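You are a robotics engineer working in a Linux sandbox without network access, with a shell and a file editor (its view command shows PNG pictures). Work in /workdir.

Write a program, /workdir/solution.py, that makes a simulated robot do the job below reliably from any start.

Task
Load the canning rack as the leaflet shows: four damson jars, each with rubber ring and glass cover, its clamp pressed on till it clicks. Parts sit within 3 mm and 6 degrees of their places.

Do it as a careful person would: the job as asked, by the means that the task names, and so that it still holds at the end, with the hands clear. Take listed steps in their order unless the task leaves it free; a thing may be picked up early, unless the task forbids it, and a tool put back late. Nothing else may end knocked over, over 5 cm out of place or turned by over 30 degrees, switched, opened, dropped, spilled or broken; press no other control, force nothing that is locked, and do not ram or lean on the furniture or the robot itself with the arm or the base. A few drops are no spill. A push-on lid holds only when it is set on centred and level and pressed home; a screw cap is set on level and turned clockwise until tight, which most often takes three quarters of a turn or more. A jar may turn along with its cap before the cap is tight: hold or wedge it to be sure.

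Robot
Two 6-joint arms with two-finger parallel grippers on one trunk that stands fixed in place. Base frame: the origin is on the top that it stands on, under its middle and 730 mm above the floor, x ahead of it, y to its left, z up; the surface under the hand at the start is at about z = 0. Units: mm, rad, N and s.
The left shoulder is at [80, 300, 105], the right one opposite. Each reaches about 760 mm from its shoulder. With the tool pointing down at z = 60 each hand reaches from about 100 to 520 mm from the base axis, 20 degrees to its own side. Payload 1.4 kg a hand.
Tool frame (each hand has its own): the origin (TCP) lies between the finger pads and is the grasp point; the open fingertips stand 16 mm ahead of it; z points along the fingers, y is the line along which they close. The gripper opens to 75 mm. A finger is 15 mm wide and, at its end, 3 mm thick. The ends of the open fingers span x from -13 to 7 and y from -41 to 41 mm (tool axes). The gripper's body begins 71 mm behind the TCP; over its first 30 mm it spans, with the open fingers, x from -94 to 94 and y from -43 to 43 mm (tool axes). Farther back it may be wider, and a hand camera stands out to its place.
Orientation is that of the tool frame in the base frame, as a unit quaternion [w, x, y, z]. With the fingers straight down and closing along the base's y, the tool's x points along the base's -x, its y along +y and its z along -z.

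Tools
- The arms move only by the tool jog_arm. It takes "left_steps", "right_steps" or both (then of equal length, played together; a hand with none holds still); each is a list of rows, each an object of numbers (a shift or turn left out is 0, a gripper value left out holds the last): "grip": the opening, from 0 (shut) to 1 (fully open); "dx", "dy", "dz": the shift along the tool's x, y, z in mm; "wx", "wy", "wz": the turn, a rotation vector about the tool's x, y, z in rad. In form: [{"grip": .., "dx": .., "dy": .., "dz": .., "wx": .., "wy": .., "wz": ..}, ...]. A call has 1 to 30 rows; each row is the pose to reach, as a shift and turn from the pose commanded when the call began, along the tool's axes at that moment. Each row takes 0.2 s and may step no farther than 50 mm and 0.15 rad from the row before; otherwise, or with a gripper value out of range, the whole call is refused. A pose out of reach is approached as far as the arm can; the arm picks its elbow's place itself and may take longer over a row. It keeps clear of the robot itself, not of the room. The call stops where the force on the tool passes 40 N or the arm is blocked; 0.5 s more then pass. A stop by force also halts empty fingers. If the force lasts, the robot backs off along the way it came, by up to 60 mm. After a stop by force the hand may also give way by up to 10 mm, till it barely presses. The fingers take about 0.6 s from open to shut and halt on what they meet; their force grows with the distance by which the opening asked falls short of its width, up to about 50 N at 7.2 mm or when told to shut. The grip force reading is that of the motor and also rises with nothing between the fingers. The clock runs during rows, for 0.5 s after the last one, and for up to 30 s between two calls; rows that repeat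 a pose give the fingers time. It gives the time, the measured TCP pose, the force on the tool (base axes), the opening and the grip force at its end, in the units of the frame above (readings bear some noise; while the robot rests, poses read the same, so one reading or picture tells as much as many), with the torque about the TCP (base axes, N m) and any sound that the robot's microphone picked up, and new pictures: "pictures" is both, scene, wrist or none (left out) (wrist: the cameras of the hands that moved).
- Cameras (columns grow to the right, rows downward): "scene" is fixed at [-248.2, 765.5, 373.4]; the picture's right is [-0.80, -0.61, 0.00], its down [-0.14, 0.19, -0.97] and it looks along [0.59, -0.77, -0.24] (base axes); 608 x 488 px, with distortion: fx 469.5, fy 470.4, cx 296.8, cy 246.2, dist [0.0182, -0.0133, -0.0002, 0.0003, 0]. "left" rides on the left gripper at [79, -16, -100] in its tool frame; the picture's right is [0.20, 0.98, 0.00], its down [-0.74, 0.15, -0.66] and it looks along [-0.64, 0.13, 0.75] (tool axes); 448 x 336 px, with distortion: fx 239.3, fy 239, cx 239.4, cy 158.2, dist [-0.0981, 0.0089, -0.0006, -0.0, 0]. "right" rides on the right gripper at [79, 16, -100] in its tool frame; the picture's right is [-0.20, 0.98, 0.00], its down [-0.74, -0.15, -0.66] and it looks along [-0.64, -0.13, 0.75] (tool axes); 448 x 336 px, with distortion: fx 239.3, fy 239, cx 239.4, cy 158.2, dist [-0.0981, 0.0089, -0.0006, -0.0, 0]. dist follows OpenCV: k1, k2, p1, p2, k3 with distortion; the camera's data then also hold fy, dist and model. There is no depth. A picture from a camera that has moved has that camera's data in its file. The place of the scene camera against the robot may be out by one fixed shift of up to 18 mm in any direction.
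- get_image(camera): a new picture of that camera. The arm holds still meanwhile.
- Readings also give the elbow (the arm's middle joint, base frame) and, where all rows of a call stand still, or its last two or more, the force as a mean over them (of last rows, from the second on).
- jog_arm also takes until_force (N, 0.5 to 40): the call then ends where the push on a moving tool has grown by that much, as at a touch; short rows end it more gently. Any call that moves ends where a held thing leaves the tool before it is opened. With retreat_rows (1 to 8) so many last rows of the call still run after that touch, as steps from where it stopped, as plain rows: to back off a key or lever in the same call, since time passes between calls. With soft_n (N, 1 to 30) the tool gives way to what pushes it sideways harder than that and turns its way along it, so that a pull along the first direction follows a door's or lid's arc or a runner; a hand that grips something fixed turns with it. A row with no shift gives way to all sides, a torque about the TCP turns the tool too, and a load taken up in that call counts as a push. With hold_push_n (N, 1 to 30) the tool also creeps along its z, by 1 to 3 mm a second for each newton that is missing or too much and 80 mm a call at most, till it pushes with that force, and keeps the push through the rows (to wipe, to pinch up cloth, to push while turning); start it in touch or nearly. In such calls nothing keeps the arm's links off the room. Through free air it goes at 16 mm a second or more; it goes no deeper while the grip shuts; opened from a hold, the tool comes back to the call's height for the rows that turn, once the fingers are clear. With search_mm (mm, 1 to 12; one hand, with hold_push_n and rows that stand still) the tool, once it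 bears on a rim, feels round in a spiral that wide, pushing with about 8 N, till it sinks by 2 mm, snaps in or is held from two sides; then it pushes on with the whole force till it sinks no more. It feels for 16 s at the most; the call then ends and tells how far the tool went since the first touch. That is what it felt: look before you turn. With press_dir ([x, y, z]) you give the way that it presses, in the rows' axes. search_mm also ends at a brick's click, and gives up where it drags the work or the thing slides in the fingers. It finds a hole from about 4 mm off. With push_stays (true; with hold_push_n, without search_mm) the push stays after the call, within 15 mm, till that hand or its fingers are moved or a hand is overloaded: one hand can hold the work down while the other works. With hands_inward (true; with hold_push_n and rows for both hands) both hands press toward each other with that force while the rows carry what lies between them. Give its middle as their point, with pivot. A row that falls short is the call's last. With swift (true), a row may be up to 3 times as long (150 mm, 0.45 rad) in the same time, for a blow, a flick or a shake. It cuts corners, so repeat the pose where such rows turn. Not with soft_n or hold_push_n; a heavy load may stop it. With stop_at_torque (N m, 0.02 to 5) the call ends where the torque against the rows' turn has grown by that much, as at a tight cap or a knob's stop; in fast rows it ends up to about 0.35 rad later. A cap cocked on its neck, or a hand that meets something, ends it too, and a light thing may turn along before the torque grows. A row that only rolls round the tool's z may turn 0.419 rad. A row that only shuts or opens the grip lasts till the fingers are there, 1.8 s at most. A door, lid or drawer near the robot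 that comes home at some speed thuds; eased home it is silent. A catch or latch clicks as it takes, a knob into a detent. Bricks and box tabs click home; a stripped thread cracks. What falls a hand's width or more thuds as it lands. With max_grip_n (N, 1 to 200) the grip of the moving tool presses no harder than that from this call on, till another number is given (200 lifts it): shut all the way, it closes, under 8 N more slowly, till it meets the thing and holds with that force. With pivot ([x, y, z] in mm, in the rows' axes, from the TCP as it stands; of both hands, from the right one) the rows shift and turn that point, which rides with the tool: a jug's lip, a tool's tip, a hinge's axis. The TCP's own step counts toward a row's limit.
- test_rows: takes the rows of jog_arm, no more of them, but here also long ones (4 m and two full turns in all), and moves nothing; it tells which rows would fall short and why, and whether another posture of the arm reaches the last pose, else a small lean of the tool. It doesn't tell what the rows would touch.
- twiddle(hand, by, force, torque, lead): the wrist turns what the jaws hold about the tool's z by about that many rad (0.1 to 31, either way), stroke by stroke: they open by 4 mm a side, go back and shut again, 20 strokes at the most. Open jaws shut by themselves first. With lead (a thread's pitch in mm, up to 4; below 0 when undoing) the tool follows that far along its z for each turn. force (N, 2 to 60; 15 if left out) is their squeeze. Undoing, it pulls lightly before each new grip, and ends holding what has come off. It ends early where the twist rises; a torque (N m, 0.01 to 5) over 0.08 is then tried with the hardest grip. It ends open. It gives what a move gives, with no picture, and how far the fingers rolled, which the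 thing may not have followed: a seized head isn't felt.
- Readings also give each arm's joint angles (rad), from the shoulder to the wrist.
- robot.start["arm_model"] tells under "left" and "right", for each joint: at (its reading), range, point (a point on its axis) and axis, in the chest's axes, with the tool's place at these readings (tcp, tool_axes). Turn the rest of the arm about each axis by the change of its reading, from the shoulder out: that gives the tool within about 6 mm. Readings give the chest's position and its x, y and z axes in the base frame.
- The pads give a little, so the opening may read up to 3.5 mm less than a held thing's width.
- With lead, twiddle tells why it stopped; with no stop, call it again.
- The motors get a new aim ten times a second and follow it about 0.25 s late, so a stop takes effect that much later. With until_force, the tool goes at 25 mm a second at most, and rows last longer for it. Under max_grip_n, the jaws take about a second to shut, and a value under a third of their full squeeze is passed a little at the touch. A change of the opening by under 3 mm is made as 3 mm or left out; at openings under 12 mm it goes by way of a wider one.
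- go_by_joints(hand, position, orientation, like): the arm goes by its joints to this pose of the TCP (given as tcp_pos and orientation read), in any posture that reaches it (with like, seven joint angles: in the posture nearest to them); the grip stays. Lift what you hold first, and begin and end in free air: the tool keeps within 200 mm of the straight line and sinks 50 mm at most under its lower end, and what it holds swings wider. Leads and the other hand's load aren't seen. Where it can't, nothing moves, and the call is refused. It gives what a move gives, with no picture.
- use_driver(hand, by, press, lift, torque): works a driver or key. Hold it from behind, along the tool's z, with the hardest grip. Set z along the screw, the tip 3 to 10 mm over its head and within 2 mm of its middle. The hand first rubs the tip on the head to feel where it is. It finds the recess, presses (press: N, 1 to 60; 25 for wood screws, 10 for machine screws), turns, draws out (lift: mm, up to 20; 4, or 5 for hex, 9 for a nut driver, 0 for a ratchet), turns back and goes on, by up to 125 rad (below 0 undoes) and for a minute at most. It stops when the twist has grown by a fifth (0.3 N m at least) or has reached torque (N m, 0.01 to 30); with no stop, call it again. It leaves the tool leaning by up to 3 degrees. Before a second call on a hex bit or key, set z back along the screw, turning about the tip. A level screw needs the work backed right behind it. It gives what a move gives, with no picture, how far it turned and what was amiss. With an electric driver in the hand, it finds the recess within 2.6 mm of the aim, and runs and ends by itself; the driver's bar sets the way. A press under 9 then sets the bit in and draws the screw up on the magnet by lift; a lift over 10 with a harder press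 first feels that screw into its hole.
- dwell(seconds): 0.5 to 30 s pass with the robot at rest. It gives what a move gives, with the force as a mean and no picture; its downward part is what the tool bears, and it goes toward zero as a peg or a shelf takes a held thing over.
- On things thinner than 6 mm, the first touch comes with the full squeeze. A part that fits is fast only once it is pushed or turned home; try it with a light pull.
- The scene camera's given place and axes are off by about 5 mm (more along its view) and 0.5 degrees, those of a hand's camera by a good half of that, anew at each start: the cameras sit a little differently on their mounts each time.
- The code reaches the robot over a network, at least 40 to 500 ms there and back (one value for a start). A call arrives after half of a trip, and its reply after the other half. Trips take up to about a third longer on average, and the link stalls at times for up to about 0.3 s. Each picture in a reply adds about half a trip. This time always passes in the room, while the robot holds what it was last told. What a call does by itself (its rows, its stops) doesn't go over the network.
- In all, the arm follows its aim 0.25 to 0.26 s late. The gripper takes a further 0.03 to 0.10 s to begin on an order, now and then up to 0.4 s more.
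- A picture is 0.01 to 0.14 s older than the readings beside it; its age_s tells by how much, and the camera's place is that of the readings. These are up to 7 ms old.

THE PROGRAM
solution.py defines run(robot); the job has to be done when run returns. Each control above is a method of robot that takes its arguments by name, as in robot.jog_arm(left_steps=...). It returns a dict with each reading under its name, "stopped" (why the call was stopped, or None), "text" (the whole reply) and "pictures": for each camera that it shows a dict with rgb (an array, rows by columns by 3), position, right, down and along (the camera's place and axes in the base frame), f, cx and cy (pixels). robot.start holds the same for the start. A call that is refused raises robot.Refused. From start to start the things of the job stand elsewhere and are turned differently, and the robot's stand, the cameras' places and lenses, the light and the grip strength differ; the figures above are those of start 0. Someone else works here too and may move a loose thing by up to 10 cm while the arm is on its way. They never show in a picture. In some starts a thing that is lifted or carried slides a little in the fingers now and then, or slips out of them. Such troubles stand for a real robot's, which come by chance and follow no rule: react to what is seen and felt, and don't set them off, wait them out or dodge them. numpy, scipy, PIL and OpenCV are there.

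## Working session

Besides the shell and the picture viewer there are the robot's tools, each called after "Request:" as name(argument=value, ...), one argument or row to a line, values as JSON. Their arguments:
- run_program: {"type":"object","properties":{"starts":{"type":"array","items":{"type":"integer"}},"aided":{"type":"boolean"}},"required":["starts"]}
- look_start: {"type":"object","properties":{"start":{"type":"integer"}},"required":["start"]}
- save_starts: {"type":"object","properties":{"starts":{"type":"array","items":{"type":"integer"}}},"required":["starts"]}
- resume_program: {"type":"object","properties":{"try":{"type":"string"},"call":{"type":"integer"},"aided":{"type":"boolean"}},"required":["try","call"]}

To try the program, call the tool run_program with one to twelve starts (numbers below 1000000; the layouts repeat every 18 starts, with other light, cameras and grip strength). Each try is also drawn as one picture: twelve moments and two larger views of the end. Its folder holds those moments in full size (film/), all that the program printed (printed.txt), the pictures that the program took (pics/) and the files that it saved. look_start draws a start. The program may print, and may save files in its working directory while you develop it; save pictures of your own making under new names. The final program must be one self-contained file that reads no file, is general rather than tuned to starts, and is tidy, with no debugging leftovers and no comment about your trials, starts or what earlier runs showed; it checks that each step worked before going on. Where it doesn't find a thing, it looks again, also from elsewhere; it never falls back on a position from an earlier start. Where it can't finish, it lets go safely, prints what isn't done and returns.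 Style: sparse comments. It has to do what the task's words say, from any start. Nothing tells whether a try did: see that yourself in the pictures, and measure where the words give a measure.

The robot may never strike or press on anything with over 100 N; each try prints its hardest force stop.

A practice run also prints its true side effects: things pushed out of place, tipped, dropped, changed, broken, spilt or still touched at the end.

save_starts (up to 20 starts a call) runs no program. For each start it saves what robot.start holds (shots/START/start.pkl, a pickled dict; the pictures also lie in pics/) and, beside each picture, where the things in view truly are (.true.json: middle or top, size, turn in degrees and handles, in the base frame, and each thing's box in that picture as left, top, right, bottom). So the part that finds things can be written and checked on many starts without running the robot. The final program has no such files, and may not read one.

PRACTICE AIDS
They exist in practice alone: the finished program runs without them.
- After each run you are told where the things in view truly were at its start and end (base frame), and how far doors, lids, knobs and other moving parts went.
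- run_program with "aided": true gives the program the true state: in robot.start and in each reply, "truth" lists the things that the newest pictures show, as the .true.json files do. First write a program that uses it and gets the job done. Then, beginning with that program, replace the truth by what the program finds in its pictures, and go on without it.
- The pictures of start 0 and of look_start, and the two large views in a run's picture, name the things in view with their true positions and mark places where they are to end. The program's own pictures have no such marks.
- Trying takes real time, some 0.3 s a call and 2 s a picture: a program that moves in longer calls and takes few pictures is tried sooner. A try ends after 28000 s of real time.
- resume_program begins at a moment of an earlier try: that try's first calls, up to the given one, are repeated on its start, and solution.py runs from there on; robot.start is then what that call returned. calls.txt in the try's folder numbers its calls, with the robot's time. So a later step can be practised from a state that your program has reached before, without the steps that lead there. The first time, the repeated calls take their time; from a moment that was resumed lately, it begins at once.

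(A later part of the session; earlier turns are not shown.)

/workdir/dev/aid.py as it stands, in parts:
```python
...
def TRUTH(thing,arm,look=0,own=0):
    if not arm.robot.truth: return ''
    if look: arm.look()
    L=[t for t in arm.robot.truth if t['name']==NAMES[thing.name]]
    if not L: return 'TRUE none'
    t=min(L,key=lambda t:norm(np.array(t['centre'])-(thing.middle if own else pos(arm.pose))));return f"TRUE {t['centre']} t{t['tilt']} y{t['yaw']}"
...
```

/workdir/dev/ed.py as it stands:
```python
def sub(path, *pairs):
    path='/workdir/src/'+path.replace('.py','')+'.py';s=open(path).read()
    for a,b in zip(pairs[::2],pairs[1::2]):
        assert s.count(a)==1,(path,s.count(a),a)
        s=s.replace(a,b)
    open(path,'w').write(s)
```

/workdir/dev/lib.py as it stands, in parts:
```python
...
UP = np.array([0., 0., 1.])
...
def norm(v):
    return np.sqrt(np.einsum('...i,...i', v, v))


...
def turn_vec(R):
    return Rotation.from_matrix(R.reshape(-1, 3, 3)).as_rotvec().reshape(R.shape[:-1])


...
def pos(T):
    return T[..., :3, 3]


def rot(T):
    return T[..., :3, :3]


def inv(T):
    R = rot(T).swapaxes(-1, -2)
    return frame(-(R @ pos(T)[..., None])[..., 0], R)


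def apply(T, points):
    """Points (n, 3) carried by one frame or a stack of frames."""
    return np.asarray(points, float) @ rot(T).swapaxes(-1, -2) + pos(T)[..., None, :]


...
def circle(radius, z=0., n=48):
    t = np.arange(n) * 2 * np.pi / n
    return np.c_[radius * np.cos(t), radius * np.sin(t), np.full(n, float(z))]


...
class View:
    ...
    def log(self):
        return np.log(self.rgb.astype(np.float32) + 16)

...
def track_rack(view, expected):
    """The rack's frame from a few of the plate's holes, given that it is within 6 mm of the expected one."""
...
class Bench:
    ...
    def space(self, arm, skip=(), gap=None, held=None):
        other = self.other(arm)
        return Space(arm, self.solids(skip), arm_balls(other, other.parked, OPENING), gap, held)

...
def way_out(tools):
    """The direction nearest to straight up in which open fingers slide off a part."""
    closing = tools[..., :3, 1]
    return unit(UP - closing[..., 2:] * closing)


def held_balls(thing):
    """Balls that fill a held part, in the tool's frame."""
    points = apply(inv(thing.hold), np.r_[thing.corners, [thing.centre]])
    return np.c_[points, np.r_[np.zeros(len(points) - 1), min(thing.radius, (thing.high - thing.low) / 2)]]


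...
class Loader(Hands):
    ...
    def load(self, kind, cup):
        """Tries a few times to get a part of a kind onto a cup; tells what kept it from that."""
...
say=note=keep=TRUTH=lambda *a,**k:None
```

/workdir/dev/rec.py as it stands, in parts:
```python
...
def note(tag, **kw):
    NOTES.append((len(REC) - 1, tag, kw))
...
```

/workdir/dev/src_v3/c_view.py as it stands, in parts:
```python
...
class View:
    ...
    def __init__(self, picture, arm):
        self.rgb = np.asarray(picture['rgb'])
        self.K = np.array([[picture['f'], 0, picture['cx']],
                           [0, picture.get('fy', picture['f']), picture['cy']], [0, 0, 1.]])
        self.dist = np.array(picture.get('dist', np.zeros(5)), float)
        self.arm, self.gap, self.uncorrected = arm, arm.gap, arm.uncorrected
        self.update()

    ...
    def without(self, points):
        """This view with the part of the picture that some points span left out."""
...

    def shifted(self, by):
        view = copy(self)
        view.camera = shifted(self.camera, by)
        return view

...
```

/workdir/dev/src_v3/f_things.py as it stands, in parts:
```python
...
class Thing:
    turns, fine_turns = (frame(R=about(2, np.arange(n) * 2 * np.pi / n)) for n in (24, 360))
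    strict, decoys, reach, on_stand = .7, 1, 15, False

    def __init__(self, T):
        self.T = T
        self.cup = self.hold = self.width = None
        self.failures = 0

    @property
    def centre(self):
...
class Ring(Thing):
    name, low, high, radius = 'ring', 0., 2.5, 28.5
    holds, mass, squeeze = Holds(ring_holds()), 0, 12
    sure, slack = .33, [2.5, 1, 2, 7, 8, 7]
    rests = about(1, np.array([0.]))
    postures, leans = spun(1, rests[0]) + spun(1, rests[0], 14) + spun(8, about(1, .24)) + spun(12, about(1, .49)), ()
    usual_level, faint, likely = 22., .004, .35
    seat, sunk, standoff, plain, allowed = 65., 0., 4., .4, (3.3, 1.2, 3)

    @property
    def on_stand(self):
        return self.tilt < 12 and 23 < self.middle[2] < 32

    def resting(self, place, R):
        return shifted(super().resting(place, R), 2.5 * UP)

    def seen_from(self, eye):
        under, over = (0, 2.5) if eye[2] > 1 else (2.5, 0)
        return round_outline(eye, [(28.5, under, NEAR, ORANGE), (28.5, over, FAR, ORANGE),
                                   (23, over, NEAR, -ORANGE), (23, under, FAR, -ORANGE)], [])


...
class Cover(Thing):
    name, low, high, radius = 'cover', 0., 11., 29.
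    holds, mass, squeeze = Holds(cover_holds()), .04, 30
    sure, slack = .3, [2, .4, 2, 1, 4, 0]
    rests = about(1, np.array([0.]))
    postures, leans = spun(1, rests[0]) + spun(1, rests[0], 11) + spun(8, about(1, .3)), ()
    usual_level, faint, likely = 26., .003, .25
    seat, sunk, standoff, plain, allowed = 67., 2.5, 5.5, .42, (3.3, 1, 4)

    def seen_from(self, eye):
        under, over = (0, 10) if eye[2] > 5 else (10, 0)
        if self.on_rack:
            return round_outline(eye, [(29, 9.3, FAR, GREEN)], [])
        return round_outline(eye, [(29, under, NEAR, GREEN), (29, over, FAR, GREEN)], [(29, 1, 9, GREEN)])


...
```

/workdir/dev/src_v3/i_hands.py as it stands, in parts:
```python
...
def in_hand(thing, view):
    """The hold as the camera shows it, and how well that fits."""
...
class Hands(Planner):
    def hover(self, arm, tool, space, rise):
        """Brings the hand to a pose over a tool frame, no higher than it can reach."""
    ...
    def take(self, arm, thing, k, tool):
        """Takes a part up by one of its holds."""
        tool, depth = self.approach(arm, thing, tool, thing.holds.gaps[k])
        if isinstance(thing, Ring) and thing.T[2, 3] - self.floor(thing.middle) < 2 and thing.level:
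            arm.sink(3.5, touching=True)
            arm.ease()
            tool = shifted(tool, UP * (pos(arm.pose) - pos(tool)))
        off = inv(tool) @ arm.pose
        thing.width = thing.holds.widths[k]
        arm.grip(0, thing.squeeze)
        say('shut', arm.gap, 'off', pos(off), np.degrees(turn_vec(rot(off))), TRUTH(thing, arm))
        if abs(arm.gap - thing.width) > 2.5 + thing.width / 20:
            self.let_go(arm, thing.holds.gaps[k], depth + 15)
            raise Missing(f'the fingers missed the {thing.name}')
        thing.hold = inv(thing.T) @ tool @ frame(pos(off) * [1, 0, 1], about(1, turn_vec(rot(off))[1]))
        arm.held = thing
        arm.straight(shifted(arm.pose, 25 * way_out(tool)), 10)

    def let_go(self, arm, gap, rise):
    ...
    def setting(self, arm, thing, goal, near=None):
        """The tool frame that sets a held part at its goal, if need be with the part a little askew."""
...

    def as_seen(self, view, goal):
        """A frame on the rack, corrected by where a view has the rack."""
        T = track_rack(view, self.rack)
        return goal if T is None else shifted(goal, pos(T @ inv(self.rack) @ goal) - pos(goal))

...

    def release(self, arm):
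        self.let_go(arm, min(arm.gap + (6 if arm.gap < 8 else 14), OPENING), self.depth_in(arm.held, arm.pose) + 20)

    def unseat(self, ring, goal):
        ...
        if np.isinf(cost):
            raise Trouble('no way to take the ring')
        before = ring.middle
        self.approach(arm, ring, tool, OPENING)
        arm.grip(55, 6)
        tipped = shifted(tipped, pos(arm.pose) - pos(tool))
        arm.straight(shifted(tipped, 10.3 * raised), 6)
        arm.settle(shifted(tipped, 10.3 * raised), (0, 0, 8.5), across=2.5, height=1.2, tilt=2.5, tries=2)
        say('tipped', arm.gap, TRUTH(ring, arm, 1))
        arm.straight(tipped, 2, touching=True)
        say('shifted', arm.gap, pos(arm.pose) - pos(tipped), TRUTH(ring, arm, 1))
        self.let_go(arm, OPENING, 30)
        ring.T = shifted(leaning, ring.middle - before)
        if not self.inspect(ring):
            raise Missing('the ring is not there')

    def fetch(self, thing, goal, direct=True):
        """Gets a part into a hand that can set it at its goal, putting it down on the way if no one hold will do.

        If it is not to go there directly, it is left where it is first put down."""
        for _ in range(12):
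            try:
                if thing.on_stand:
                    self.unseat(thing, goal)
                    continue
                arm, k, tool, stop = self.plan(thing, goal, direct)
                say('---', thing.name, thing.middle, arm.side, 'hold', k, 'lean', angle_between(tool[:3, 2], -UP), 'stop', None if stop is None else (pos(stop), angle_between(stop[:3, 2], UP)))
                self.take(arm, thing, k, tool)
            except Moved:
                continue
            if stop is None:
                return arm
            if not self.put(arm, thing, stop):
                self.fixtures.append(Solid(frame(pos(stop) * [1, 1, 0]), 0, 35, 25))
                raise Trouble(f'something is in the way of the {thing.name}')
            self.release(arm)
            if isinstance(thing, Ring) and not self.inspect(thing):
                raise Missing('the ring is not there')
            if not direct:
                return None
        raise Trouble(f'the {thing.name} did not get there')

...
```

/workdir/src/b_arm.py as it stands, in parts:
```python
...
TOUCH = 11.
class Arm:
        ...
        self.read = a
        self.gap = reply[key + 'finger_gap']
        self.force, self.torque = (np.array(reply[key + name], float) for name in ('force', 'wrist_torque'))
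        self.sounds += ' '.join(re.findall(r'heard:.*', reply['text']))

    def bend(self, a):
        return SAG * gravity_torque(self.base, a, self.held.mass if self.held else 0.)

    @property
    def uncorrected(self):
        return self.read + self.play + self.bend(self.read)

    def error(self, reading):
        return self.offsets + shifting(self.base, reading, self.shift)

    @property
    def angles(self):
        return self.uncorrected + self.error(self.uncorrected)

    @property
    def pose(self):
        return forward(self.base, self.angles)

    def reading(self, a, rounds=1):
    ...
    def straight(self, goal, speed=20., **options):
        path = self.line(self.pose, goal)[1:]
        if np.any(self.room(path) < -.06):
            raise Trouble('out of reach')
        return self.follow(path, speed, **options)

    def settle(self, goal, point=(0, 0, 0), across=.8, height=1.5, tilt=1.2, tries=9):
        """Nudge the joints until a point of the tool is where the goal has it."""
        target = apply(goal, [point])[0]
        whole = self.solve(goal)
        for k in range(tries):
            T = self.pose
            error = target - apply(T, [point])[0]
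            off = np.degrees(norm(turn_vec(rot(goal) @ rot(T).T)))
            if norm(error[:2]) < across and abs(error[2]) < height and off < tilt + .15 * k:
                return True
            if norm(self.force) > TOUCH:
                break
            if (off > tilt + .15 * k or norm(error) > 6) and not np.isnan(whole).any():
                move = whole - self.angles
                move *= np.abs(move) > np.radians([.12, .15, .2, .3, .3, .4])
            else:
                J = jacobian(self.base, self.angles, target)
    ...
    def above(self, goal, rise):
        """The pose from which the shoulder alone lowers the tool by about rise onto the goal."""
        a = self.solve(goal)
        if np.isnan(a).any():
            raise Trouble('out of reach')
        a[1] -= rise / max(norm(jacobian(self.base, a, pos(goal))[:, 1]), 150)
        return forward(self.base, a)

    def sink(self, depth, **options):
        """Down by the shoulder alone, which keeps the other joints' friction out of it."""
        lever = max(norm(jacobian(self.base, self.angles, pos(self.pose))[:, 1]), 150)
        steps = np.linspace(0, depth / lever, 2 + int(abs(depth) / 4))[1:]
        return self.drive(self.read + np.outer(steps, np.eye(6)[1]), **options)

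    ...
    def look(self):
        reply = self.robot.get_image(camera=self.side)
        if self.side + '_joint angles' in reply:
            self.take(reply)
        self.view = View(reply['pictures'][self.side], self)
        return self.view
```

```bash
cd /workdir && cat src/h_plan.py src/d_rack.py src/e_room.py; cat dev/aid.py dev/rec.py dev/build.sh
```

```text
# ----------------------------------------------------------------- planning

RELAY_COST = 2.5


def way_out(tools):
    """The direction nearest to straight up in which open fingers slide off a part."""
    closing = tools[..., :3, 1]
    return unit(UP - closing[..., 2:] * closing)


def held_balls(thing):
    """Balls that fill a held part, in the tool's frame."""
    points = apply(inv(thing.hold), np.r_[thing.corners, [thing.centre]])
    return np.c_[points, np.r_[np.zeros(len(points) - 1), min(thing.radius, (thing.high - thing.low) / 2)]]


class Planner(Finder):
    def effort(self, arm, tools, gap, skip, leeway=0):
        """How awkward each tool frame is for an arm; infinite where it can't be had."""
        a, over = arm.solve(tools), arm.solve(shifted(tools, 30 * way_out(tools)))
        room = np.minimum(arm.room(a), arm.room(over) + .02)
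        can = (room > .03 - .02 * leeway) & (tools[..., 2, 2] < -.45)
        cost = np.full(room.shape, np.inf)
        if can.any():
            space = self.space(arm, skip, gap)
            clear, a = np.minimum(space.clearance(a[can]), space.clearance(over[can]) - 3), a[can]
            cost[can] = np.where(clear > -.5 - leeway, (angle_between(tools[can][:, :3, 2], -UP) / 50) ** 2 + .5 * a[:, 4] ** 2
                                 + .08 * a[:, 5] ** 2 + 2 * np.exp(-room[can] / .07) + np.exp(-clear / 2)
                                 + 2 * np.exp(-body_distance(arm, a) / 20), np.inf)
        for tool in arm.shunned:
            cost += 3 * ((norm(pos(tools) - pos(tool)) < 25) & (np.sum(rot(tools) * rot(tool), (-1, -2)) > 2.9))
        return cost

    def ways(self, arm, thing, frames, leeway=0):
        """For a part at each of some frames and for each hold: the least effort, and the tool frame for it."""
        holds = thing.holds
        tools = frames[:, None, None] @ thing.turns[:, None] @ holds.frames
        cost = np.empty(tools.shape[:3])
        for gap, k in product(set(holds.gaps), range(len(frames))):
            own = holds.gaps == gap
            cost[k][:, own] = self.effort(arm, tools[k][:, own], gap, [thing], leeway)
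        best = cost.argmin(1)
        return cost.min(1) + holds.costs / 2, tools[np.arange(len(frames))[:, None], best, np.arange(best.shape[1])]

    def taking(self, thing, leeway=0):
        """By arm and hold, the effort of taking a part and the tool frame for it."""
        T = shifted(thing.T, 14 * UP * thing.on_stand)
        costs, tools = map(np.array, zip(*(self.ways(arm, thing, T[None], leeway) for arm in self.arms)))
        return costs[:, 0], tools[:, 0]

    def tight_taking(self, thing):
        """As taking, but adds the best of many more holds if none of the usual ones will do."""
        usual = thing.holds = type(thing).holds
        costs, tools = self.taking(thing)
        if costs.min() < 4:
            return costs, tools
        thing.holds = usual.varied(min(2, (thing.high - thing.low) / 5))
        costs, tools = self.taking(thing, 1.3)
        best = np.r_[:len(usual.costs), np.argsort(costs.min(0))[:12]]
        thing.holds = thing.holds.picked(best)
        return costs[:, best], tools[:, best]

    def seating(self, thing, goal):
        """By arm and hold, the effort of setting a part at its goal."""
        costs = np.array([self.ways(arm, thing, goal[None])[0][0] for arm in self.arms])
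        if isinstance(thing, Clamp):
            costs[:, angle_between(thing.holds.frames[:, :3, 2], -UP) > 37] = np.inf
        return costs

    def free_places(self, thing, count=8):
        """Well spread places on the board with room for a hand around them."""
        grid = apply(self.rack, list(product(np.arange(-120, 121, 15), np.arange(-420, 421, 15), [BOARD_Z - PLATE_Z])))
        solids = self.solids([thing])
        room = np.min([s.distance(grid + [0, 0, 12]) for s in solids if s.distance(grid + [0, 0, 60]).max() > 200], 0)
        merit = np.minimum(room, 85) - norm(grid[:, :2] - [280, 0]) / 25
        places = []
        while len(places) < count and np.any(room > 46):
            places.append(grid[np.argmax(np.where(room > 46, merit, -np.inf))])
            room = np.where(norm(grid - places[-1]) < 75, 0, room)
        return np.array(places).reshape(-1, 3)

    def plan(self, thing, goal, direct=True):
        """The first move that brings a part to its goal: arm, hold, tool frame, and where it is put down."""
        (first, tools), last = self.tight_taking(thing), self.seating(thing, goal)
        total, stops = np.where(direct, first + last, np.inf)[:, None], [goal]
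        if total.min() > RELAY_COST + 1 and first.min() < np.inf:
            relays = np.array([thing.resting(place, R) for place in self.free_places(thing) for R in thing.rests])
            if len(relays):
                at = np.array([self.ways(arm, thing, relays)[0] for arm in self.arms])
                onward = RELAY_COST + (at + last[:, None]).min((0, 2))
                between = (at[:, :, None] + at[:, None]).min((0, 3))
                for _ in range(2):
                    onward = np.minimum(onward, RELAY_COST + (between + onward).min(1))
                total = np.concatenate([total, first[:, None] + at + onward[:, None]], 1)
                stops += list(relays)
        side, stop, hold = np.unravel_index(total.argmin(), total.shape)
        if np.isinf(total.min()):
            raise Trouble(f'no way to take the {thing.name} there')
        return self.arms[side], hold, tools[side, hold], None if stop == 0 else stops[stop]


# ----------------------------------------------------------------- the rack
# Its frame lies on the plate's middle with the handles along y.

BOARD_Z = 12.
PLATE_Z = 18.
PLATE_RADIUS = 112.
HOLE_PITCH = 16.58
CUP_RADIUS, CUP_HEIGHT = 30.3, 17.
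CUPS = np.array([[x, y, 0] for x in (52.6, -52.6) for y in (52.6, -52.6)])
RACK_OUTLINE = np.concatenate([along_circle(PLATE_RADIUS, 0, n=200)]
                              + [along_circle(CUP_RADIUS + 1.5, CUP_HEIGHT, n=60) + np.r_[c, np.zeros(6)] for c in CUPS])


def plate_holes(view, middle, half):
    """Dark dots on the plate's level around a place."""
    g = np.arange(-half, half, .75)
    X, Y = np.meshgrid(g + middle[0], g + middle[1], indexing='ij')
    uv = view.project(np.stack([X, Y, np.full_like(X, PLATE_Z)], -1))
    s = 2 / .75
    gx, gy = np.gradient(cv2.GaussianBlur(sample(view.log.mean(2), uv), (0, 0), s))
    (xx, xy), yy = np.gradient(gx), np.gradient(gy, axis=1)
    both = (xx + yy) * s * s
    low = both / 2 - np.sqrt(((xx - yy) / 2) ** 2 + xy ** 2) * s * s
    peak = (low == ndimage.maximum_filter(low, 11)) & (low > .008) & (low > .31 * both) & view.open_at(uv)
    i, j = np.array(np.nonzero(peak[1:-1, 1:-1])) + 1

    def finer(a, b, c):
        return .75 * np.clip((a - c) / (2 * (a - 2 * b + c) - 1e-12), -1, 1)

    return np.c_[X[i, j] + finer(both[i - 1, j], both[i, j], both[i + 1, j]),
                 Y[i, j] + finer(both[i, j - 1], both[i, j], both[i, j + 1])]


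def square_lattice(dots):
    """The most dots that lie on a square lattice, and their places in it."""
    best = (np.zeros((0, 2)), np.zeros((0, 2)))
    whole = np.c_[dots, np.ones(len(dots))]
    done = np.zeros(len(dots), bool)
    for seed, dot in enumerate(dots):
        near = (dots - dot)[np.abs(norm(dots - dot) - HOLE_PITCH) < 3.5]
        if done[seed] or len(near) < 3:
            continue
        R = about(2, np.angle(np.sum(np.exp(4j * np.arctan2(near[:, 1], near[:, 0])))) / 4)[:2, :2]
        ij = np.round(near @ R / HOLE_PITCH)
        good = (np.abs(ij).sum(1) == 1) & (norm(near @ R - ij * HOLE_PITCH) < 4)
        if good.sum() < 3 or np.linalg.matrix_rank(ij[good]) < 2:
            continue
        H = np.linalg.inv(np.r_[np.c_[np.linalg.lstsq(ij[good], near[good], rcond=None)[0].T, dot], [[0, 0, 1]]])
        for radius in (2.5, 4, 6, 9, 13):
            u = whole @ H.T
            u = u[:, :2] / u[:, 2:]
            ij = np.round(u)
            good = (norm(u - ij) < (.14 if radius < 9 else .08)) & (norm(ij) < radius)
            if good.sum() < 6:
                break
            if radius < 4 or good.sum() < 14:
                H = np.r_[np.linalg.lstsq(whole[good], ij[good], rcond=None)[0].T, [[0, 0, 1]]]
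            else:
                H = cv2.findHomography(dots[good], ij[good], 0)[0]
            if H is None:
                break
        else:
            done |= good & (good.sum() > 40)
            if good.sum() > len(best[0]):
                best = (dots[good], ij[good])
    return best


def plate_pose(view, points, uv, start):
    fit = least_squares(lambda x: (view.project(apply(moved(start, x, pos(start)), points)) - uv).ravel(),
                        np.zeros(6), loss='soft_l1', f_scale=.3)
    return moved(start, fit.x, pos(start)), np.sqrt(np.mean(fit.fun ** 2))


def sight_rack(view, expected=None):
    """The rack's frame as this view has it (turned by some quarter turns, if not expected), or None."""
    if expected is None:
        dots = plate_holes(view, view.on_level(np.array([224., 90.]), PLATE_Z), 260)
    else:
        dots = plate_holes(view, pos(expected), 160)
    dots, ij = square_lattice(dots)
    if len(dots) < 25 or np.ptp(ij, axis=0).min() < 5:
        return None
    ij = ij - np.round(ij.mean(0))
    points = np.c_[ij * HOLE_PITCH, np.zeros(len(ij))]
    A = np.linalg.lstsq(np.c_[points[:, :2], np.ones(len(ij))], dots, rcond=None)[0]
    start = frame(np.r_[A[2], PLATE_Z], about(2, np.arctan2(A[0, 1] - A[1, 0], A[0, 0] + A[1, 1])))
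    T, error = plate_pose(view, points, view.project(np.c_[dots, np.full(len(dots), PLATE_Z)]), start)
    shifts = np.array(list(product(range(-5, 6), range(-5, 6), [0])))
    outside = np.sum(norm(ij - shifts[:, None, :2]) > 6.3, 1)
    frames = T @ frame(shifts * HOLE_PITCH)
    scores = edge_score(view, RACK_OUTLINE, frames) - .03 * outside
    first, second = np.argsort(-scores)[:2]
    if error > .6 or scores[first] < scores[second] + .08:
        return None
    T = frames[first]
    if expected is not None:
        T = max((T @ frame(R=about(2, k * np.pi / 2)) for k in range(4)), key=lambda F: F[:3, 0] @ expected[:3, 0])
    return T


def track_rack(view, expected):
    """The rack's frame from a few of the plate's holes, given that it is within 6 mm of the expected one."""
    dots = plate_holes(view, pos(expected), 115)
    dots = np.c_[dots, np.full(len(dots), PLATE_Z)]
    own = apply(inv(expected), dots)[:, :2]
    off = wrap(own, HOLE_PITCH)
    votes = (norm(off[:, None] - off) < 1.3) & (norm(own) < 108) & (norm(off) < 6.5)
    if len(dots) == 0 or votes.sum(1).max() < max(8, len(dots) / 5):
        return None
    good = votes[votes.sum(1).argmax()]
    points, uv = np.c_[own - off, np.zeros(len(own))][good], view.project(dots[good])
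    spread = np.array([5, 5, 1, .3, .3, .5])
    fit = least_squares(lambda x: np.r_[(view.project(apply(moved(expected, x * spread, pos(expected)), points))
                                         - uv).ravel() / .5, x], np.zeros(6), loss='soft_l1')
    return moved(expected, fit.x * spread, pos(expected))


ARM_ERRORS = np.array([.6, .4, .4, 2.5, 2.5, 2.5, 30, 30, 30, .6, .6])


def calibrate(arms, sightings, rack):
    """Fit each arm's errors and the rack's frame to (view, rack in camera) pairs.

    The arms read their tools' places about right in their home posture."""
    groups = [(arm, [(view.uncorrected, seen) for view, seen in sightings if view.arm is arm]) for arm in arms]
    groups = [(arm, np.array([p[0] for p in pairs]), np.array([p[1] for p in pairs])) for arm, pairs in groups if pairs]
    heading = np.arctan2(rack[1, 0], rack[0, 0])

    def rack_at(x):
        return frame([rack[0, 3] + x[0], rack[1, 3] + x[1], PLATE_Z], about(2, heading + np.radians(x[2])))

    def misses(x):
        rows = [x[:3] / 50, x[3:]]
        for (arm, readings, seen), own in zip(groups, x[3:].reshape(len(groups), -1) * ARM_ERRORS):
            arm.offsets, arm.shift = np.radians(own[:6]), own[6:9]
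            arm.base = arm.nominal_base @ frame(R=turn(np.radians(np.r_[own[9:], 0])))
            off = inv(rack_at(x)) @ forward(arm.base, readings + arm.error(readings)) @ arm.mount @ seen
            rows.append(np.c_[pos(off) / .7, np.degrees(turn_vec(rot(off))) / .17].ravel())
            home = forward(arm.base, arm.home + arm.error(arm.home))
            rows.append(pos(home - forward(arm.nominal_base, arm.home)) / 3)
        return np.concatenate(rows)

    x = least_squares(misses, np.zeros(3 + len(ARM_ERRORS) * len(groups)), loss='soft_l1', f_scale=2.).x
    return rack_at(x), np.sqrt(np.mean(misses(x) ** 2))


# ------------------------------------------------------------ keeping clear

class Solid:
    """A box with rounded upright edges; with no half sides, a cylinder."""

    def __init__(self, T, low, high, radius=0., half=(0, 0)):
        self.back = inv(T @ frame([0, 0, (low + high) / 2]))
        self.radius, self.half = radius, np.r_[half, (high - low) / 2]

    def distance(self, points):
        def beyond(a, b):
            return np.sqrt(np.maximum(a, 0) ** 2 + np.maximum(b, 0) ** 2) + np.minimum(np.maximum(a, b), 0)

        x, y, z = np.abs(rot(self.back) @ np.reshape(points, (-1, 3)).T + self.back[:3, 3:]) - self.half[:, None]
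        return beyond(beyond(x, y) - self.radius, z).reshape(np.shape(points)[:-1])


def hand_balls(gap):
    """Balls (x, y, z, radius) that fill the hand, in the tool's frame."""
    sections = np.r_[np.linspace(*FINGER_SECTIONS[:2], 5), np.linspace(*FINGER_SECTIONS[1:], 5)[1:]]
    skin = np.linspace(sections[:, :2], sections[:, 2:], 5).reshape(-1, 3)
    fingers = np.concatenate([finger_points(skin, side, gap) for side in (-1, 1)])
    body = [[x, y, z, radius] for x, z, radius in ((-88, -62, 12), (-76, -84, 20), (-44, -84, 20), (-12, -84, 20))
            for y in np.linspace(-1, 1, 4) * max(gap / 2 + 8, 26)]
    return np.r_[np.c_[fingers, np.zeros(len(fingers))], body, [[-44, 0, -120, 36], [15, 0, -118, 16], [45, 0, -116, 16]]]


def arm_balls(arm, a, gap, extra=None):
    """Centres (..., n, 3) and radii of balls that fill an arm and what it holds."""
    shoulder, elbow, pitch, centre, ahead, T = links(arm.base, a)
    hand = np.r_[hand_balls(gap), [np.r_[pos(arm.nominal_mount) - 10 * arm.nominal_mount[:3, 2], 25]]]
    if extra is not None:
        hand = np.r_[hand, extra]
    big = [(centre, 40), (centre + 45 * ahead, 38), ((centre + pitch) / 2 + 40 * ahead, 38), (pitch, 42)]
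    big += [(elbow + u * (pitch - elbow), 45) for u in (0, .25, .5, .75)]
    big += [(shoulder + u * (elbow - shoulder), 42) for u in (.3, .55, .8)]
    return (np.concatenate([apply(T, hand[:, :3]), np.stack([b[0] for b in big], -2)], -2),
            np.r_[hand[:, 3], [b[1] for b in big]])


MAST = np.array([[32., 0, 10], [-114, 0, 314]])


def rod_distance(points, a, b):
    a, b = a[..., None, :], b[..., None, :]
    u = np.clip(np.sum((points - a) * (b - a), -1) / np.sum((b - a) ** 2, -1), 0, 1)
    return norm(points - a - u[..., None] * (b - a))


def body_distance(arm, a):
    """The room that is left before the arm's controller stops it short of the robot's own body."""
    shoulder, elbow, pitch, centre, _, T = links(arm.nominal_base, arm.reading(a))
    hand = apply(T, [[-35, 0, -63], [92, -18 * arm.sign, -106], [-41, 0, -147]])
    post = pos(arm.nominal_base)
    wrist = np.concatenate([hand, np.stack([centre, pitch], -2)], -2)
    return np.concatenate([rod_distance(wrist, *MAST) - [111, 53, 85, 98, 118],
                           150 * norm(a[..., None, :] - arm.barred) - 25,
                           rod_distance(hand, shoulder, elbow) - [118, 60, 92],
                           rod_distance(hand, post * [1, 1, 0], post - [0, 0, 7]) - [144, 86, 118]], -1).min(-1)


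class Space:
    """What one arm has to keep clear of."""

    def __init__(self, arm, solids, other, gap=None, held=None):
        self.arm, self.solids, self.held = arm, solids, held
        self.post = Solid(arm.base, -105, 50, 52)
        self.gap = arm.gap if gap is None else gap
        centres, radii = other
        self.other = np.c_[centres, radii + 70][radii > 0]

    def clearance(self, a):
        centres, radii = arm_balls(self.arm, np.nan_to_num(a), self.gap, self.held)
        clear = 2 * body_distance(self.arm, np.nan_to_num(a))
        clear = np.minimum(clear, (self.post.distance(centres[..., :-3, :]) - radii[:-3]).min(-1))
        for group in (radii == 0, radii > 0):
            points = centres[..., group, :]
            middle = points.reshape(-1, 3).mean(0)
            span = norm(points - middle).max() + radii[group].max() + 40
            for solid in self.solids:
                if solid.distance(middle) < span:
                    clear = np.minimum(clear, (solid.distance(points) - radii[group]).min(-1))
        big = centres[..., radii > 0, None, :]
        apart = norm(big - self.other[:, :3]) - radii[radii > 0, None] - self.other[:, 3]
        return np.where(np.isnan(a).any(-1), -99, np.minimum(clear, apart.min((-1, -2))))

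    def passable(self, corners, margin, ends):
        """Whether a chain of joint poses keeps the margin, less near ends that are tighter."""
        path = joint_path(corners)
        tips = pos(forward(self.arm.base, path))
        need = np.full(len(path), float(margin))
        for end, clear in ends:
            need = np.minimum(need, clear - 1.5 + .2 * norm(tips - end))
        return all(np.all(self.clearance(path[k::3]) > need[k::3]) for k in (1, 0, 2) if k < len(path))

    def route(self, start, goal, rng):
        """Joint poses leading from start to goal, or None."""
        ends = [(pos(forward(self.arm.base, a)), float(self.clearance(a))) for a in (start, goal)]

        def raised(a, lift, fold):
            b = a + np.array([0, -lift - fold, fold * .8, .2 * fold + .6 * lift, 0, 0])
            r = self.arm.reading(b)
            return b + np.clip(r, JOINT_LOW + .05, JOINT_HIGH - .05) - r

        tries = [[start, goal]]
        for fold, lift in sorted(product((0, .2, .45), (.08, .16, .26, .4, .6)), key=lambda t: 1.5 * t[0] + t[1]):
            tries += [[start, raised(start, lift, fold), raised(goal, lift, fold), goal]]
        for corners in tries:
            if self.passable(corners, 16, ends):
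                return joint_path(corners)
        trees = [[[start]], [[goal]]]
        for k in range(1200):
            margin = max(16 - k / 80, 7)
            own, facing = trees[k % 2], trees[1 - k % 2]
            chain = own[rng.integers(len(own))]
            step = raised(chain[-1] + rng.normal(0, rng.uniform(.03, .35), 6), rng.uniform(0, .3), rng.uniform(-.15, .2))
            if self.passable([chain[-1], step], margin, ends):
                own.append(chain + [step])
                nearest = min(facing, key=lambda c: norm(c[-1] - step))
                if self.passable([step, nearest[-1]], margin, ends):
                    corners = (own[-1] + nearest[::-1])[::1 - 2 * (k % 2)]
                    for i in range(len(corners) - 2, 0, -1):
                        if self.passable([corners[i - 1], corners[i + 1]], margin, ends):
                            del corners[i]
                    return joint_path(corners)
        return None


def joint_path(corners, step=.025):
    return np.concatenate([np.linspace(a, b, 1 + int(np.abs(b - a).max() / step), endpoint=False)
                           for a, b in zip(corners, corners[1:])] + [[corners[-1]]])


class Tr:
    def __init__(s,t):
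        s.t=t;s.name=t['name'];s.c=np.array(t['centre'],float)
    def solid(s):
        if 'jar' in s.name and 'cover' not in s.name: return Solid(frame(s.c),-40,36,30 if s.t['tilt']<5 else 45)
        return Solid(frame(s.c),-30,15 if 'clamp' in s.name else 5,36 if 'clamp' in s.name else 29)
def alltruth():
    out={}
    for name,kw,d in REC:
        for t in d.get('truth') or []:
            if t['name'] in('damson jar','rubber sealing ring','glass jar cover','spring clamp'): out[t['name'],tuple(np.round(np.array(t['centre'])/8))]=t
    return [Tr(t) for t in out.values()]
def near(robot,name,p):
    L=[t for t in robot.truth if t['name']==name];t=min(L,key=lambda t:norm(np.array(t['centre'])-p));return t
def tt(t): return f"{t['centre']} tilt {t['tilt']} yaw {t['yaw']} z {t['foot_top_z']} size {t['size']}"
def keep(B):
    say('STATE',repr([[np.round(a.offsets,5).tolist(),np.round(a.mount,5).tolist(),np.round(a.command,5).tolist(),np.round(a.base,6).tolist()] for a in B.arms]+[np.round(B.rack,5).tolist()]))

def heading(A,p): return np.degrees(np.arctan2(p[1]-300*A.sign,p[0]-60))
def restore(B,S):
    for a,s in zip(B.arms,S):
        a.offsets,a.mount,a.command,a.base=map(np.array,s);a.doubt=.3
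    B.rack=np.array(S[2]);B.surveyed=True
def snap(robot,A,name,tag=''):
    v=A.look();t=near(robot,name,pos(A.pose));say(tag,'tcp',pos(A.pose),'gap',A.gap,'F',A.force,tt(t),A.sounds);A.sounds='';return t
def goto(B,A,G,skip=(),held=None):
    a=A.solve(G)
    if A.room(a)<0: raise Trouble(f'no ik {np.degrees(a)}')
    B.travel(A,a,Space(A,B.solids(skip),B.other(A),held=held));A.settle(G)
def rackerr(B,A):
    T=sight_rack(A.look(),B.rack);return B.rack if T is None else T
def closeups(B,A,p,n=4,dist=(125,150),slant=65):
    ch=B.vantages(A,p,dist,slant,(30,20),6000,10)
    cams=pos(forward(A.base,ch)@A.mount);pk=[int(np.argmax(cams[:,2]))]
    while len(pk)<n: pk.append(int(np.argmax(norm(cams[:,None]-cams[pk]).min(1))))
    for k in pk: B.look_from(A,[ch[k]])
NAMES={'jar':'damson jar','ring':'rubber sealing ring','cover':'glass jar cover','clamp':'spring clamp'}
def TRUTH(thing,arm,look=0,own=0):
    if not arm.robot.truth: return ''
    if look: arm.look()
    L=[t for t in arm.robot.truth if t['name']==NAMES[thing.name]]
    if not L: return 'TRUE none'
    t=min(L,key=lambda t:norm(np.array(t['centre'])-(thing.middle if own else pos(arm.pose))));return f"TRUE {t['centre']} t{t['tilt']} y{t['yaw']}"
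def at(B,K,c,R=np.eye(3)):
    t=K(None);t.T=frame(np.array(c,float)-R@t.centre,R);B.things.append(t);return t
def furnish(B,rx,ry):
    for x,y in product((-85,15),(-190,-285)): at(B,Ring,[rx+x,ry+y,27.25]);B.fixtures.append(Solid(frame([rx+x,ry+y,0]),12,31,21.3))
    for x,y in (-85,395),(15,395),(115,295),(115,195): at(B,Cover,[rx+x,ry+y,28.5]);B.fixtures.append(Solid(frame([rx+x,ry+y,0]),12,26,19))
def of(B,K): return [t for t in B.things if type(t) is K]
def lying(yaw,s=1): return about(2,np.radians(yaw))@about(0,-s*np.pi/2)

def keep(B):
    d=dict(arms=[{k:getattr(a,k) for k in ('offsets','shift','mount','command','base','tint','play','doubt','barred')} for a in B.arms],rack=B.rack,
           things=[(type(t).__name__,{k:(('ref',B.things.index(v)) if isinstance(v,Thing) else v) for k,v in t.__dict__.items() if k!='holds'}) for t in B.things],fix=[f.__dict__ for f in B.fixtures],extra=getattr(B,'extra',None))
    note('state',data=pickle.dumps(d));say('KEPT')
def restore2(B,S):
    import base64;d=pickle.loads(base64.b64decode(S));B.rack=d['rack'];B.unknown_height=0.;B.extra=d['extra']
    for a,s in zip(B.arms,d['arms']): a.__dict__.update(s)
    B.things=[globals()[k](None) for k,_ in d['things']]
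    for t,(_,s) in zip(B.things,d['things']): t.__dict__.update({k:(B.things[v[1]] if isinstance(v,tuple) and v and v[0]=='ref' else v) for k,v in s.items()})
    B.fixtures=[]
    for s in d['fix']: f=Solid(frame(),0,1);f.__dict__.update(s);B.fixtures.append(f)
def cupaim(B,cup):
    def f(view,goal):
        T=track_rack(view,B.rack);say('rack',None if T is None else pos(T)-pos(B.rack))
        return goal if T is None else shifted(goal,apply(T,[cup])[0]-apply(B.rack,[cup])[0])
    return f


# ---- dev recorder
import pickle, sys, time, traceback
np.set_printoptions(precision=2, suppress=True, linewidth=200)
REC = []
class Rec:
    def __init__(s, robot):
        s.r = robot; s.start = robot.start; s.Refused = robot.Refused; s.truth = robot.start.get('truth'); s.n = 0
        REC.append(('start', {}, s.slim(robot.start)))
    def slim(s, d):
        d = dict(d)
        d['pictures'] = {c: dict(p, rgb=cv2.imencode('.png', np.asarray(p['rgb']))[1]) for c, p in (d.get('pictures') or {}).items()}
        return d
    def __getattr__(s, name):
        def call(**kw):
            d = getattr(s.r, name)(**kw); s.n += 1
            REC.append((name, kw, s.slim(d)))
            if d.get('truth'): s.truth = d['truth']
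            return d
        return call
NOTES = []
def note(tag, **kw):
    NOTES.append((len(REC) - 1, tag, kw))
OUT = []
def say(*a):
    OUT.append(f'[{len(REC)-1}] ' + ' '.join(str(np.round(x, 2)) if isinstance(x, (float, np.floating)) else str(x) for x in a))
_init = View.__init__
def _vinit(self, picture, arm):
    _init(self, picture, arm); self.n = len(REC) - 1
    note('view', side=arm.side, unc=self.uncorrected, offsets=arm.offsets.copy(), shift=arm.shift.copy(), mount=arm.mount.copy(), base=arm.base.copy(), gap=arm.gap)
View.__init__ = _vinit
_run = run
def run(robot):
    t0 = time.process_time()
    try: _run(Rec(robot))
    except Exception:
        OUT.append(traceback.format_exc()); print(traceback.format_exc()[-900:])
    OUT.append(f'cpu {time.process_time()-t0:.0f}')
    pickle.dump((REC, NOTES), open('log.pkl', 'wb')); open('out.txt', 'w').write('\n'.join(OUT) + '\n')
#!/bin/sh
# build.sh [extra files]: dev build (extra files may override run)
cd /workdir
cat src/*.py dev/aid.py "$@" dev/rec.py > solution.py
(cat src/*.py; echo 'say=note=keep=TRUTH=lambda *a,**k:None') > dev/lib.py
python3 -m py_compile solution.py
```

```bash
cd /workdir && cat dev/final.py; python3 dev/final.py 033 | head -50; cat dev/state2.sh; cat dev/sum.sh; ls runs | tail -15
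```

```text
"""final.py RUNNO: last known truth of the parts on each cup, against the cup's middle"""
import pickle,glob,sys,numpy as np
Z={'damson jar':53,'rubber sealing ring':83,'glass jar cover':90,'spring clamp':88}
for d in sorted(sum([glob.glob(f'runs/{r}_start*') for r in sys.argv[1:]],[])):
    try: R,N=pickle.load(open(d+'/log.pkl','rb'))
    except Exception: continue
    rk=[t for n,k,r in R for t in r.get('truth') or [] if t['name']=='canning rack']
    if not rk: continue
    c0=np.array(rk[0]['centre'])[:2];moved=np.abs(np.array(rk[-1]['centre'])[:2]-c0).max();s=''
    for x in (52.6,-52.6):
      for y in (52.6,-52.6):
        p=c0+[x,y];row=None
        for n,k,r in R[::-1]:
            L={t['name']:t for t in r.get('truth') or [] if t['name'] in Z and np.linalg.norm(np.array(t['centre'])[:2]-p)<20}
            if len(L)==4 or (L and row is None): row=L
            if len(L)==4: break
        s+=' | '+' '.join('--' if n not in (row or {}) else '%.1f'%np.linalg.norm(np.r_[np.array(row[n]['centre'])[:2]-p,row[n]['centre'][2]-Z[n]])+('t%d'%row[n]['tilt'] if row[n]['tilt']>1 else '') for n in Z)
    print(d[5:],c0,rk[0]['yaw'],moved,s)
033_start41 [377.   0.] -90.0 0.0  | 2.3 2.3 2.3 2.3 | 1.7 3.1 3.6 1.7 | 0.7 0.7 1.5 0.7 | 0.7 0.7 1.6 0.7
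033_start42 [ 377. -100.] -90.0 0.0  | 0.7 0.8 2.6 0.7 | 1.7 2.7 2.7 1.7 | 1.6 1.6 1.6 1.6 | 0.7 0.7 0.7 0.7
033_start44 [327. -50.] -90.0 0.0  | 1.6 1.6 2.1 1.6 | 0.6 1.5 1.5 0.6 | 0.7 0.7 1.7 0.7 | 0.6 0.6 0.6 0.6
033_start47 [ 377. -200.] -90.0 0.0  | 0.7 0.6 1.5 0.7 | 0.8 0.7 1.7 0.8 | 0.6 1.5 1.5 0.6 | 1.7 -- -- --
033_start48 [377.  50.] -90.0 0.0  | 1.6 1.6 1.7 1.6 | 77.0 77.0 77.1 77.0 | 0.7 2.1 2.1 0.7 | 0.7 1.7 1.5 0.7
033_start50 [377.  50.] -90.0 0.0  | 0.6 0.7 1.5 0.6 | 0.7 0.6 1.5 0.7 | 1.7 1.7 1.7 1.7 | 1.7 1.6 0.8 1.7
033_start51 [377.   0.] -90.0 0.0  | 1.6 1.6 2.6 1.6 | 0.7 1.5 0.6 0.7 | 0.6 1.5 1.5 0.6 | 1.7 0.8 0.7 1.7
033_start53 [ 377. -100.] -90.0 1.0  | 74.1 74.1 74.0 74.1 | -- -- -- 51.1t12 | 1.5 2.1 2.1 1.5 | 2.4 2.4 2.4 2.4
#!/bin/sh
# state2.sh run call -> dev/st2.py   (call = number in out.txt)
cd /workdir; python3 -c "
import pickle,base64
R,N=pickle.load(open('runs/$1/log.pkl','rb'));print('STATE2=',base64.b64encode([k['data'] for n,t,k in N if t=='state' and n==$2][-1]))" > dev/st2.py
#!/bin/sh
# sum.sh runprefix : troubles of each start
cd /workdir; for d in runs/$1_start*; do echo "== ${d#runs/} $(tail -1 $d/out.txt)"; grep -E 'TROUBLE|GONE|SLID|blocked|Error' $d/out.txt | sed "s/TROUBLE //; s/Trouble(//; s/Missing(//; s/[')]//g; s/  */ /g; s/the //g" | cut -c1-${2:-70} | head -${3:-14} | tr '\n' ';'; echo; done
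032_start51
032_start52
032_start53
033_start39
033_start41
033_start42
033_start44
033_start45
033_start46
033_start47
033_start48
033_start50
033_start51
033_start52
033_start53
```

```bash
cd /workdir && cat > dev/chk.py <<'EOF'
"""chk.py RUNNO..: measured shifts at checks against truth"""
import glob,re,sys,pickle,numpy as np
rows={}
for d in sorted(sum([glob.glob(f'runs/{r}_start*') for r in sys.argv[1:]],[])):
    try: R,N=pickle.load(open(d+'/log.pkl','rb'))
    except Exception: continue
    rk=[t for n,k,r in R for t in r.get('truth') or [] if t['name']=='canning rack']
    if not rk: continue
    c0=np.array(rk[0]['centre'])[:2]
    for l in open(d+'/out.txt'):
        m=re.match(r'\[(\d+)\] check (\w+) \[(.*?)\] (\S+) (\S+) TRUE \[(.*?)\] t(\S+)',l)
        if not m: continue
        s=np.array(m[3].split(),float);t=np.array(m[6].split(','),float)
        p=t[:2]-c0;off=p-np.sign(p)*52.6
        if np.abs(off).max()<6 and float(m[7])<2: rows.setdefault(m[2],[]).append(np.r_[s,off,float(m[4]),float(m[5])])
for k,v in rows.items():
    v=np.array(v);print(k,len(v),'true rms',v[:,3:5].std(0).round(2),'err',(v[:,:2]-v[:,3:5]).mean(0).round(2),(v[:,:2]-v[:,3:5]).std(0).round(2),'z',v[:,2].mean().round(2),v[:,2].std().round(2),v[:,2].max(),'tilt',np.percentile(v[:,5],[50,95,100]).round(1),'share',np.percentile(v[:,6],[0,5,50]).round(2))
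EOF
python3 dev/chk.py 031 033
```

```text
jar 44 true rms [0.91 0.71] err [-0.17 -0.05] [0.67 0.55] z -0.0 0.22 0.5 tilt [0.5 1.  1.5] share [0.49 0.5  0.58]
ring 44 true rms [0.85 0.74] err [0.01 0.05] [0.43 0.38] z 0.1 0.35 0.7 tilt [1.  2.1 3.4] share [0.55 0.64 0.72]
cover 39 true rms [1.15 0.72] err [0.   0.08] [0.3  0.37] z -0.08 0.24 0.5 tilt [0.8 2.3 3.1] share [0.51 0.55 0.71]
clamp 38 true rms [0.92 0.81] err [0.11 0.08] [0.66 0.59] z 0.27 0.8 3.6 tilt [1.7 3.7 4. ] share [0.55 0.6  0.68]
```

```bash
cd /workdir && cp -r src dev/src_v4 && cat dev/ed.py && cat > /tmp/e1.py <<'EOF'
import sys;sys.path.insert(0,'dev')
from ed import sub
sub('b_arm.py',
"if norm(error[:2]) < across and abs(error[2]) < height and off < tilt + .15 * k:",
"if max(norm(error[:2]) / across, abs(error[2]) / height) < 1 + k / 10 and off < tilt + .15 * k:")
sub('f_things.py',
"    strict, decoys, reach, on_stand = .7, 1, 15, False",
"    strict, decoys, reach, drop, on_stand = .7, 1, 15, 0., False",
'''    @property
    def corners(self):
        return np.r_[circle(self.radius, self.low, 12)''',
'''    @property
    def foot(self):
        """The middle of its underside, in the frame of the tool that holds it."""
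        return apply(inv(self.hold), [[0, 0, self.low]])[0]

    @property
    def corners(self):
        return np.r_[circle(self.radius, self.low, 12)''',
"    seat, sunk, standoff, plain, allowed = 65., 0., 4., .4, (3.3, 1.2, 3)",
"    seat, sunk, drop, standoff, plain, allowed = 65., 0., 10., 4., .4, (3.3, 1.2, 3)",
"67., 2.5, 5.5, .42, (3.3, 1, 4)","67., 2.5, 5.5, .42, (2.8, .8, 4)")
s=open('src/i_hands.py').read()
a=s.index("    def as_seen(self");b=s.index("    def release(self")
s=s[:a]+'''    def as_seen(self, view, goal, otherwise=None):
        """A frame on the rack, corrected by where a view has the rack."""
        T = track_rack(view.without_held(), self.rack)
        if T is None:
            return goal if otherwise is None else otherwise
        return shifted(goal, pos(T @ inv(self.rack) @ goal) - pos(goal))

    def line_up(self, arm, thing, goal, on_rack=False):
        """Hovers with a held part over its goal; returns the tool frame that will set it there."""
        tool = self.setting(arm, thing, goal)
        for _ in range(3):
            self.hover(arm, tool, self.space(arm, [thing], held=held_balls(thing)), thing.sunk * on_rack + 22)
            view = arm.look()
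            seen, share = in_hand(thing, view)
            off = inv(thing.hold) @ seen
            say('in hand', share, pos(off), np.degrees(turn_vec(rot(off))), 'gap', arm.gap, 'at', (view.tool @ inv(seen) @ np.r_[thing.centre, 1])[:3], TRUTH(thing, arm))
            note('fit', n=view.n, kind=thing.name, T=view.tool @ inv(seen))
            if share > thing.sure:
                thing.hold = seen
            before, tool = tool, self.setting(arm, thing, self.as_seen(view, goal) if on_rack else goal, tool)
            if norm(turn_vec(rot(tool) @ rot(before).T)) < .08 and norm(pos(tool) - pos(before)) < 8:
                break
        return tool

    def lower(self, arm, thing, tool, goal=None):
        """Lowers a held part that is lined up; returns by how much it stays too high.

        With a goal on the rack, the aim is corrected once more from just above."""
        def height():
            return (apply(arm.pose, [thing.foot]) - apply(tool, [thing.foot]))[0, 2]

        sunk = 0. if goal is None else thing.sunk
        start = arm.above(shifted(tool, sunk * UP), 4.5)
        arm.straight(shifted(start, 2 * UP), 8)
        if goal is not None:
            arm.settle(start, thing.foot, across=1.5, height=2, tilt=1.5, tries=4)
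            aimed = tool @ inv(thing.hold)
            shift = pos(self.as_seen(arm.look(), goal, aimed)) - pos(aimed)
            say('second look', shift)
            start, tool = shifted(start, shift), shifted(tool, shift)
        ok = arm.settle(start, thing.foot, across=.5, height=1.3, tilt=1.5, tries=18)
        say('entry', ok, apply(arm.pose, [thing.foot])[0] - apply(start, [thing.foot])[0], 'want', pos(tool @ inv(thing.hold)), TRUTH(thing, arm))
        if norm(arm.force) < TOUCH:
            arm.sink(height() - sunk + 2.5, touching=True)
        if sunk > 7 and norm(arm.force) < TOUCH:
            arm.straight(shifted(tool, (sunk - 7) * UP), 6, touching=True)
            say('probe', height() - sunk + 7, arm.force)
        if sunk and norm(arm.force) < TOUCH and (sunk < 7 or height() < sunk - 2.5):
            arm.straight(shifted(tool, -2.5 * UP), 6, touching=True)
        say('down', apply(arm.pose, [thing.foot])[0] - apply(tool, [thing.foot])[0], arm.force, TRUTH(thing, arm))
        thing.T = tool @ inv(thing.hold)
        return height()

    def put(self, arm, thing, rest):
        """Lowers a held part onto the bench; tells whether it got down."""
        return self.lower(arm, thing, self.line_up(arm, thing, rest)) < 7.5

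'''+s[b:]
open('src/i_hands.py','w').write(s)
sub('i_hands.py',
'''        """Takes a part up by one of its holds."""''','''        """Grips a part by one of its holds."""''',
'''        arm.held = thing
        arm.straight(shifted(arm.pose, 25 * way_out(tool)), 10)
''','''        arm.held = thing
''',
'''            except Moved:
                continue
            if stop is None:''','''            except Moved:
                continue
            arm.straight(shifted(arm.pose, 25 * way_out(tool)), 10)
            if stop is None:''',
"TRUTH(ring, arm, 1))\n        arm.straight(tipped","TRUTH(ring, arm))\n        arm.straight(tipped",
"TRUTH(ring, arm, 1))\n        self.let_go","TRUTH(ring, arm))\n        self.let_go")
sub('c_view.py',
"        self.arm, self.gap, self.uncorrected = arm, arm.gap, arm.uncorrected",
"        self.arm, self.gap, self.uncorrected, self.held = arm, arm.gap, arm.uncorrected, arm.held",
'''    def shifted(self, by):''','''    def without_held(self):
        return self.without(apply(self.tool @ inv(self.held.hold), self.held.corners)) if self.held else self

    def shifted(self, by):''')
EOF
python3 /tmp/e1.py && sed -n 1,60p dev/mounts.py
```

```text
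def sub(path, *pairs):
    path='/workdir/src/'+path.replace('.py','')+'.py';s=open(path).read()
    for a,b in zip(pairs[::2],pairs[1::2]):
        assert s.count(a)==1,(path,s.count(a),a)
        s=s.replace(a,b)
    open(path,'w').write(s)
import sys,glob,re
sys.path.insert(0,'/workdir/dev')
from dv import *
NAMES={'jar':'damson jar','ring':'rubber sealing ring','cover':'glass jar cover','clamp':'spring clamp'}
def tnear(v,kind,p):
    L=[t for t in (v.truth or []) if t['name']==NAMES[kind]]
    return min(L,key=lambda t:norm(np.array(t['centre'])-p)) if L else None
def vec(s): return np.array([float(x) for x in s.split()])
def cases(kind,runs=('031','033')):
    """(run, n_hover, n_entry, n_down, want, T_inhand)"""
    out=[]
    for d in sorted(sum([glob.glob(f'/workdir/runs/{r}_start*') for r in runs],[])):
        run=d.split('/')[-1]
        try: lines=open(d+'/out.txt').read().split('\n')
        except Exception: continue
        cur=None;h=e=None
        for l in lines:
            m=re.match(r'\[(\d+)\] --- (\w+) ',l)
            if m: cur=m[2]
            m=re.match(r'\[(\d+)\] in hand',l)
            if m: h=int(m[1])
            m=re.match(r'\[(\d+)\] entry .* want \[([^\]]*)\]',l)
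            if m: e=int(m[1]);w=vec(m[2])
            m=re.match(r'\[(\d+)\] down \[([^\]]*)\]',l)
            if m and cur==kind and (w[2]>70 or (kind=='jar' and 15<w[2]<22)): out.append((run,h,e,int(m[1]),w,vec(m[2])))
    return out
def packed(kind):
    f=f'/workdir/v/cases_{kind}.pkl';P=[]
    C=cases(kind)
    for run in sorted({c[0] for c in C}):
        cs=[c for c in C if c[0]==run]
        V={v.n:v for v in views(run,{n for c in cs for n in c[1:4]})}
        R,N=load(run);fits={kw['n']:kw['T'] for n,t,kw in N if t=='fit' and kw['kind']==kind}
        racks=[pickle.loads(k['data'])['rack'] for m,t,k in N if t=='state']
        for c in cs:
            vs=[V.get(n) for n in c[1:4]]
            if None in vs or c[1] not in fits: continue
            for v in vs: v.reply=None;v.arm.robot=None
            P.append(dict(run=run,n=c[2],views=vs,want=c[4],down=c[5],hold=inv(fits[c[1]])@vs[0].tool,rack=racks[0]))
    pickle.dump(P,open(f,'wb'));return P
if __name__=='__main__':
    for k in sys.argv[1:]: print(k,len(packed(k)))
```

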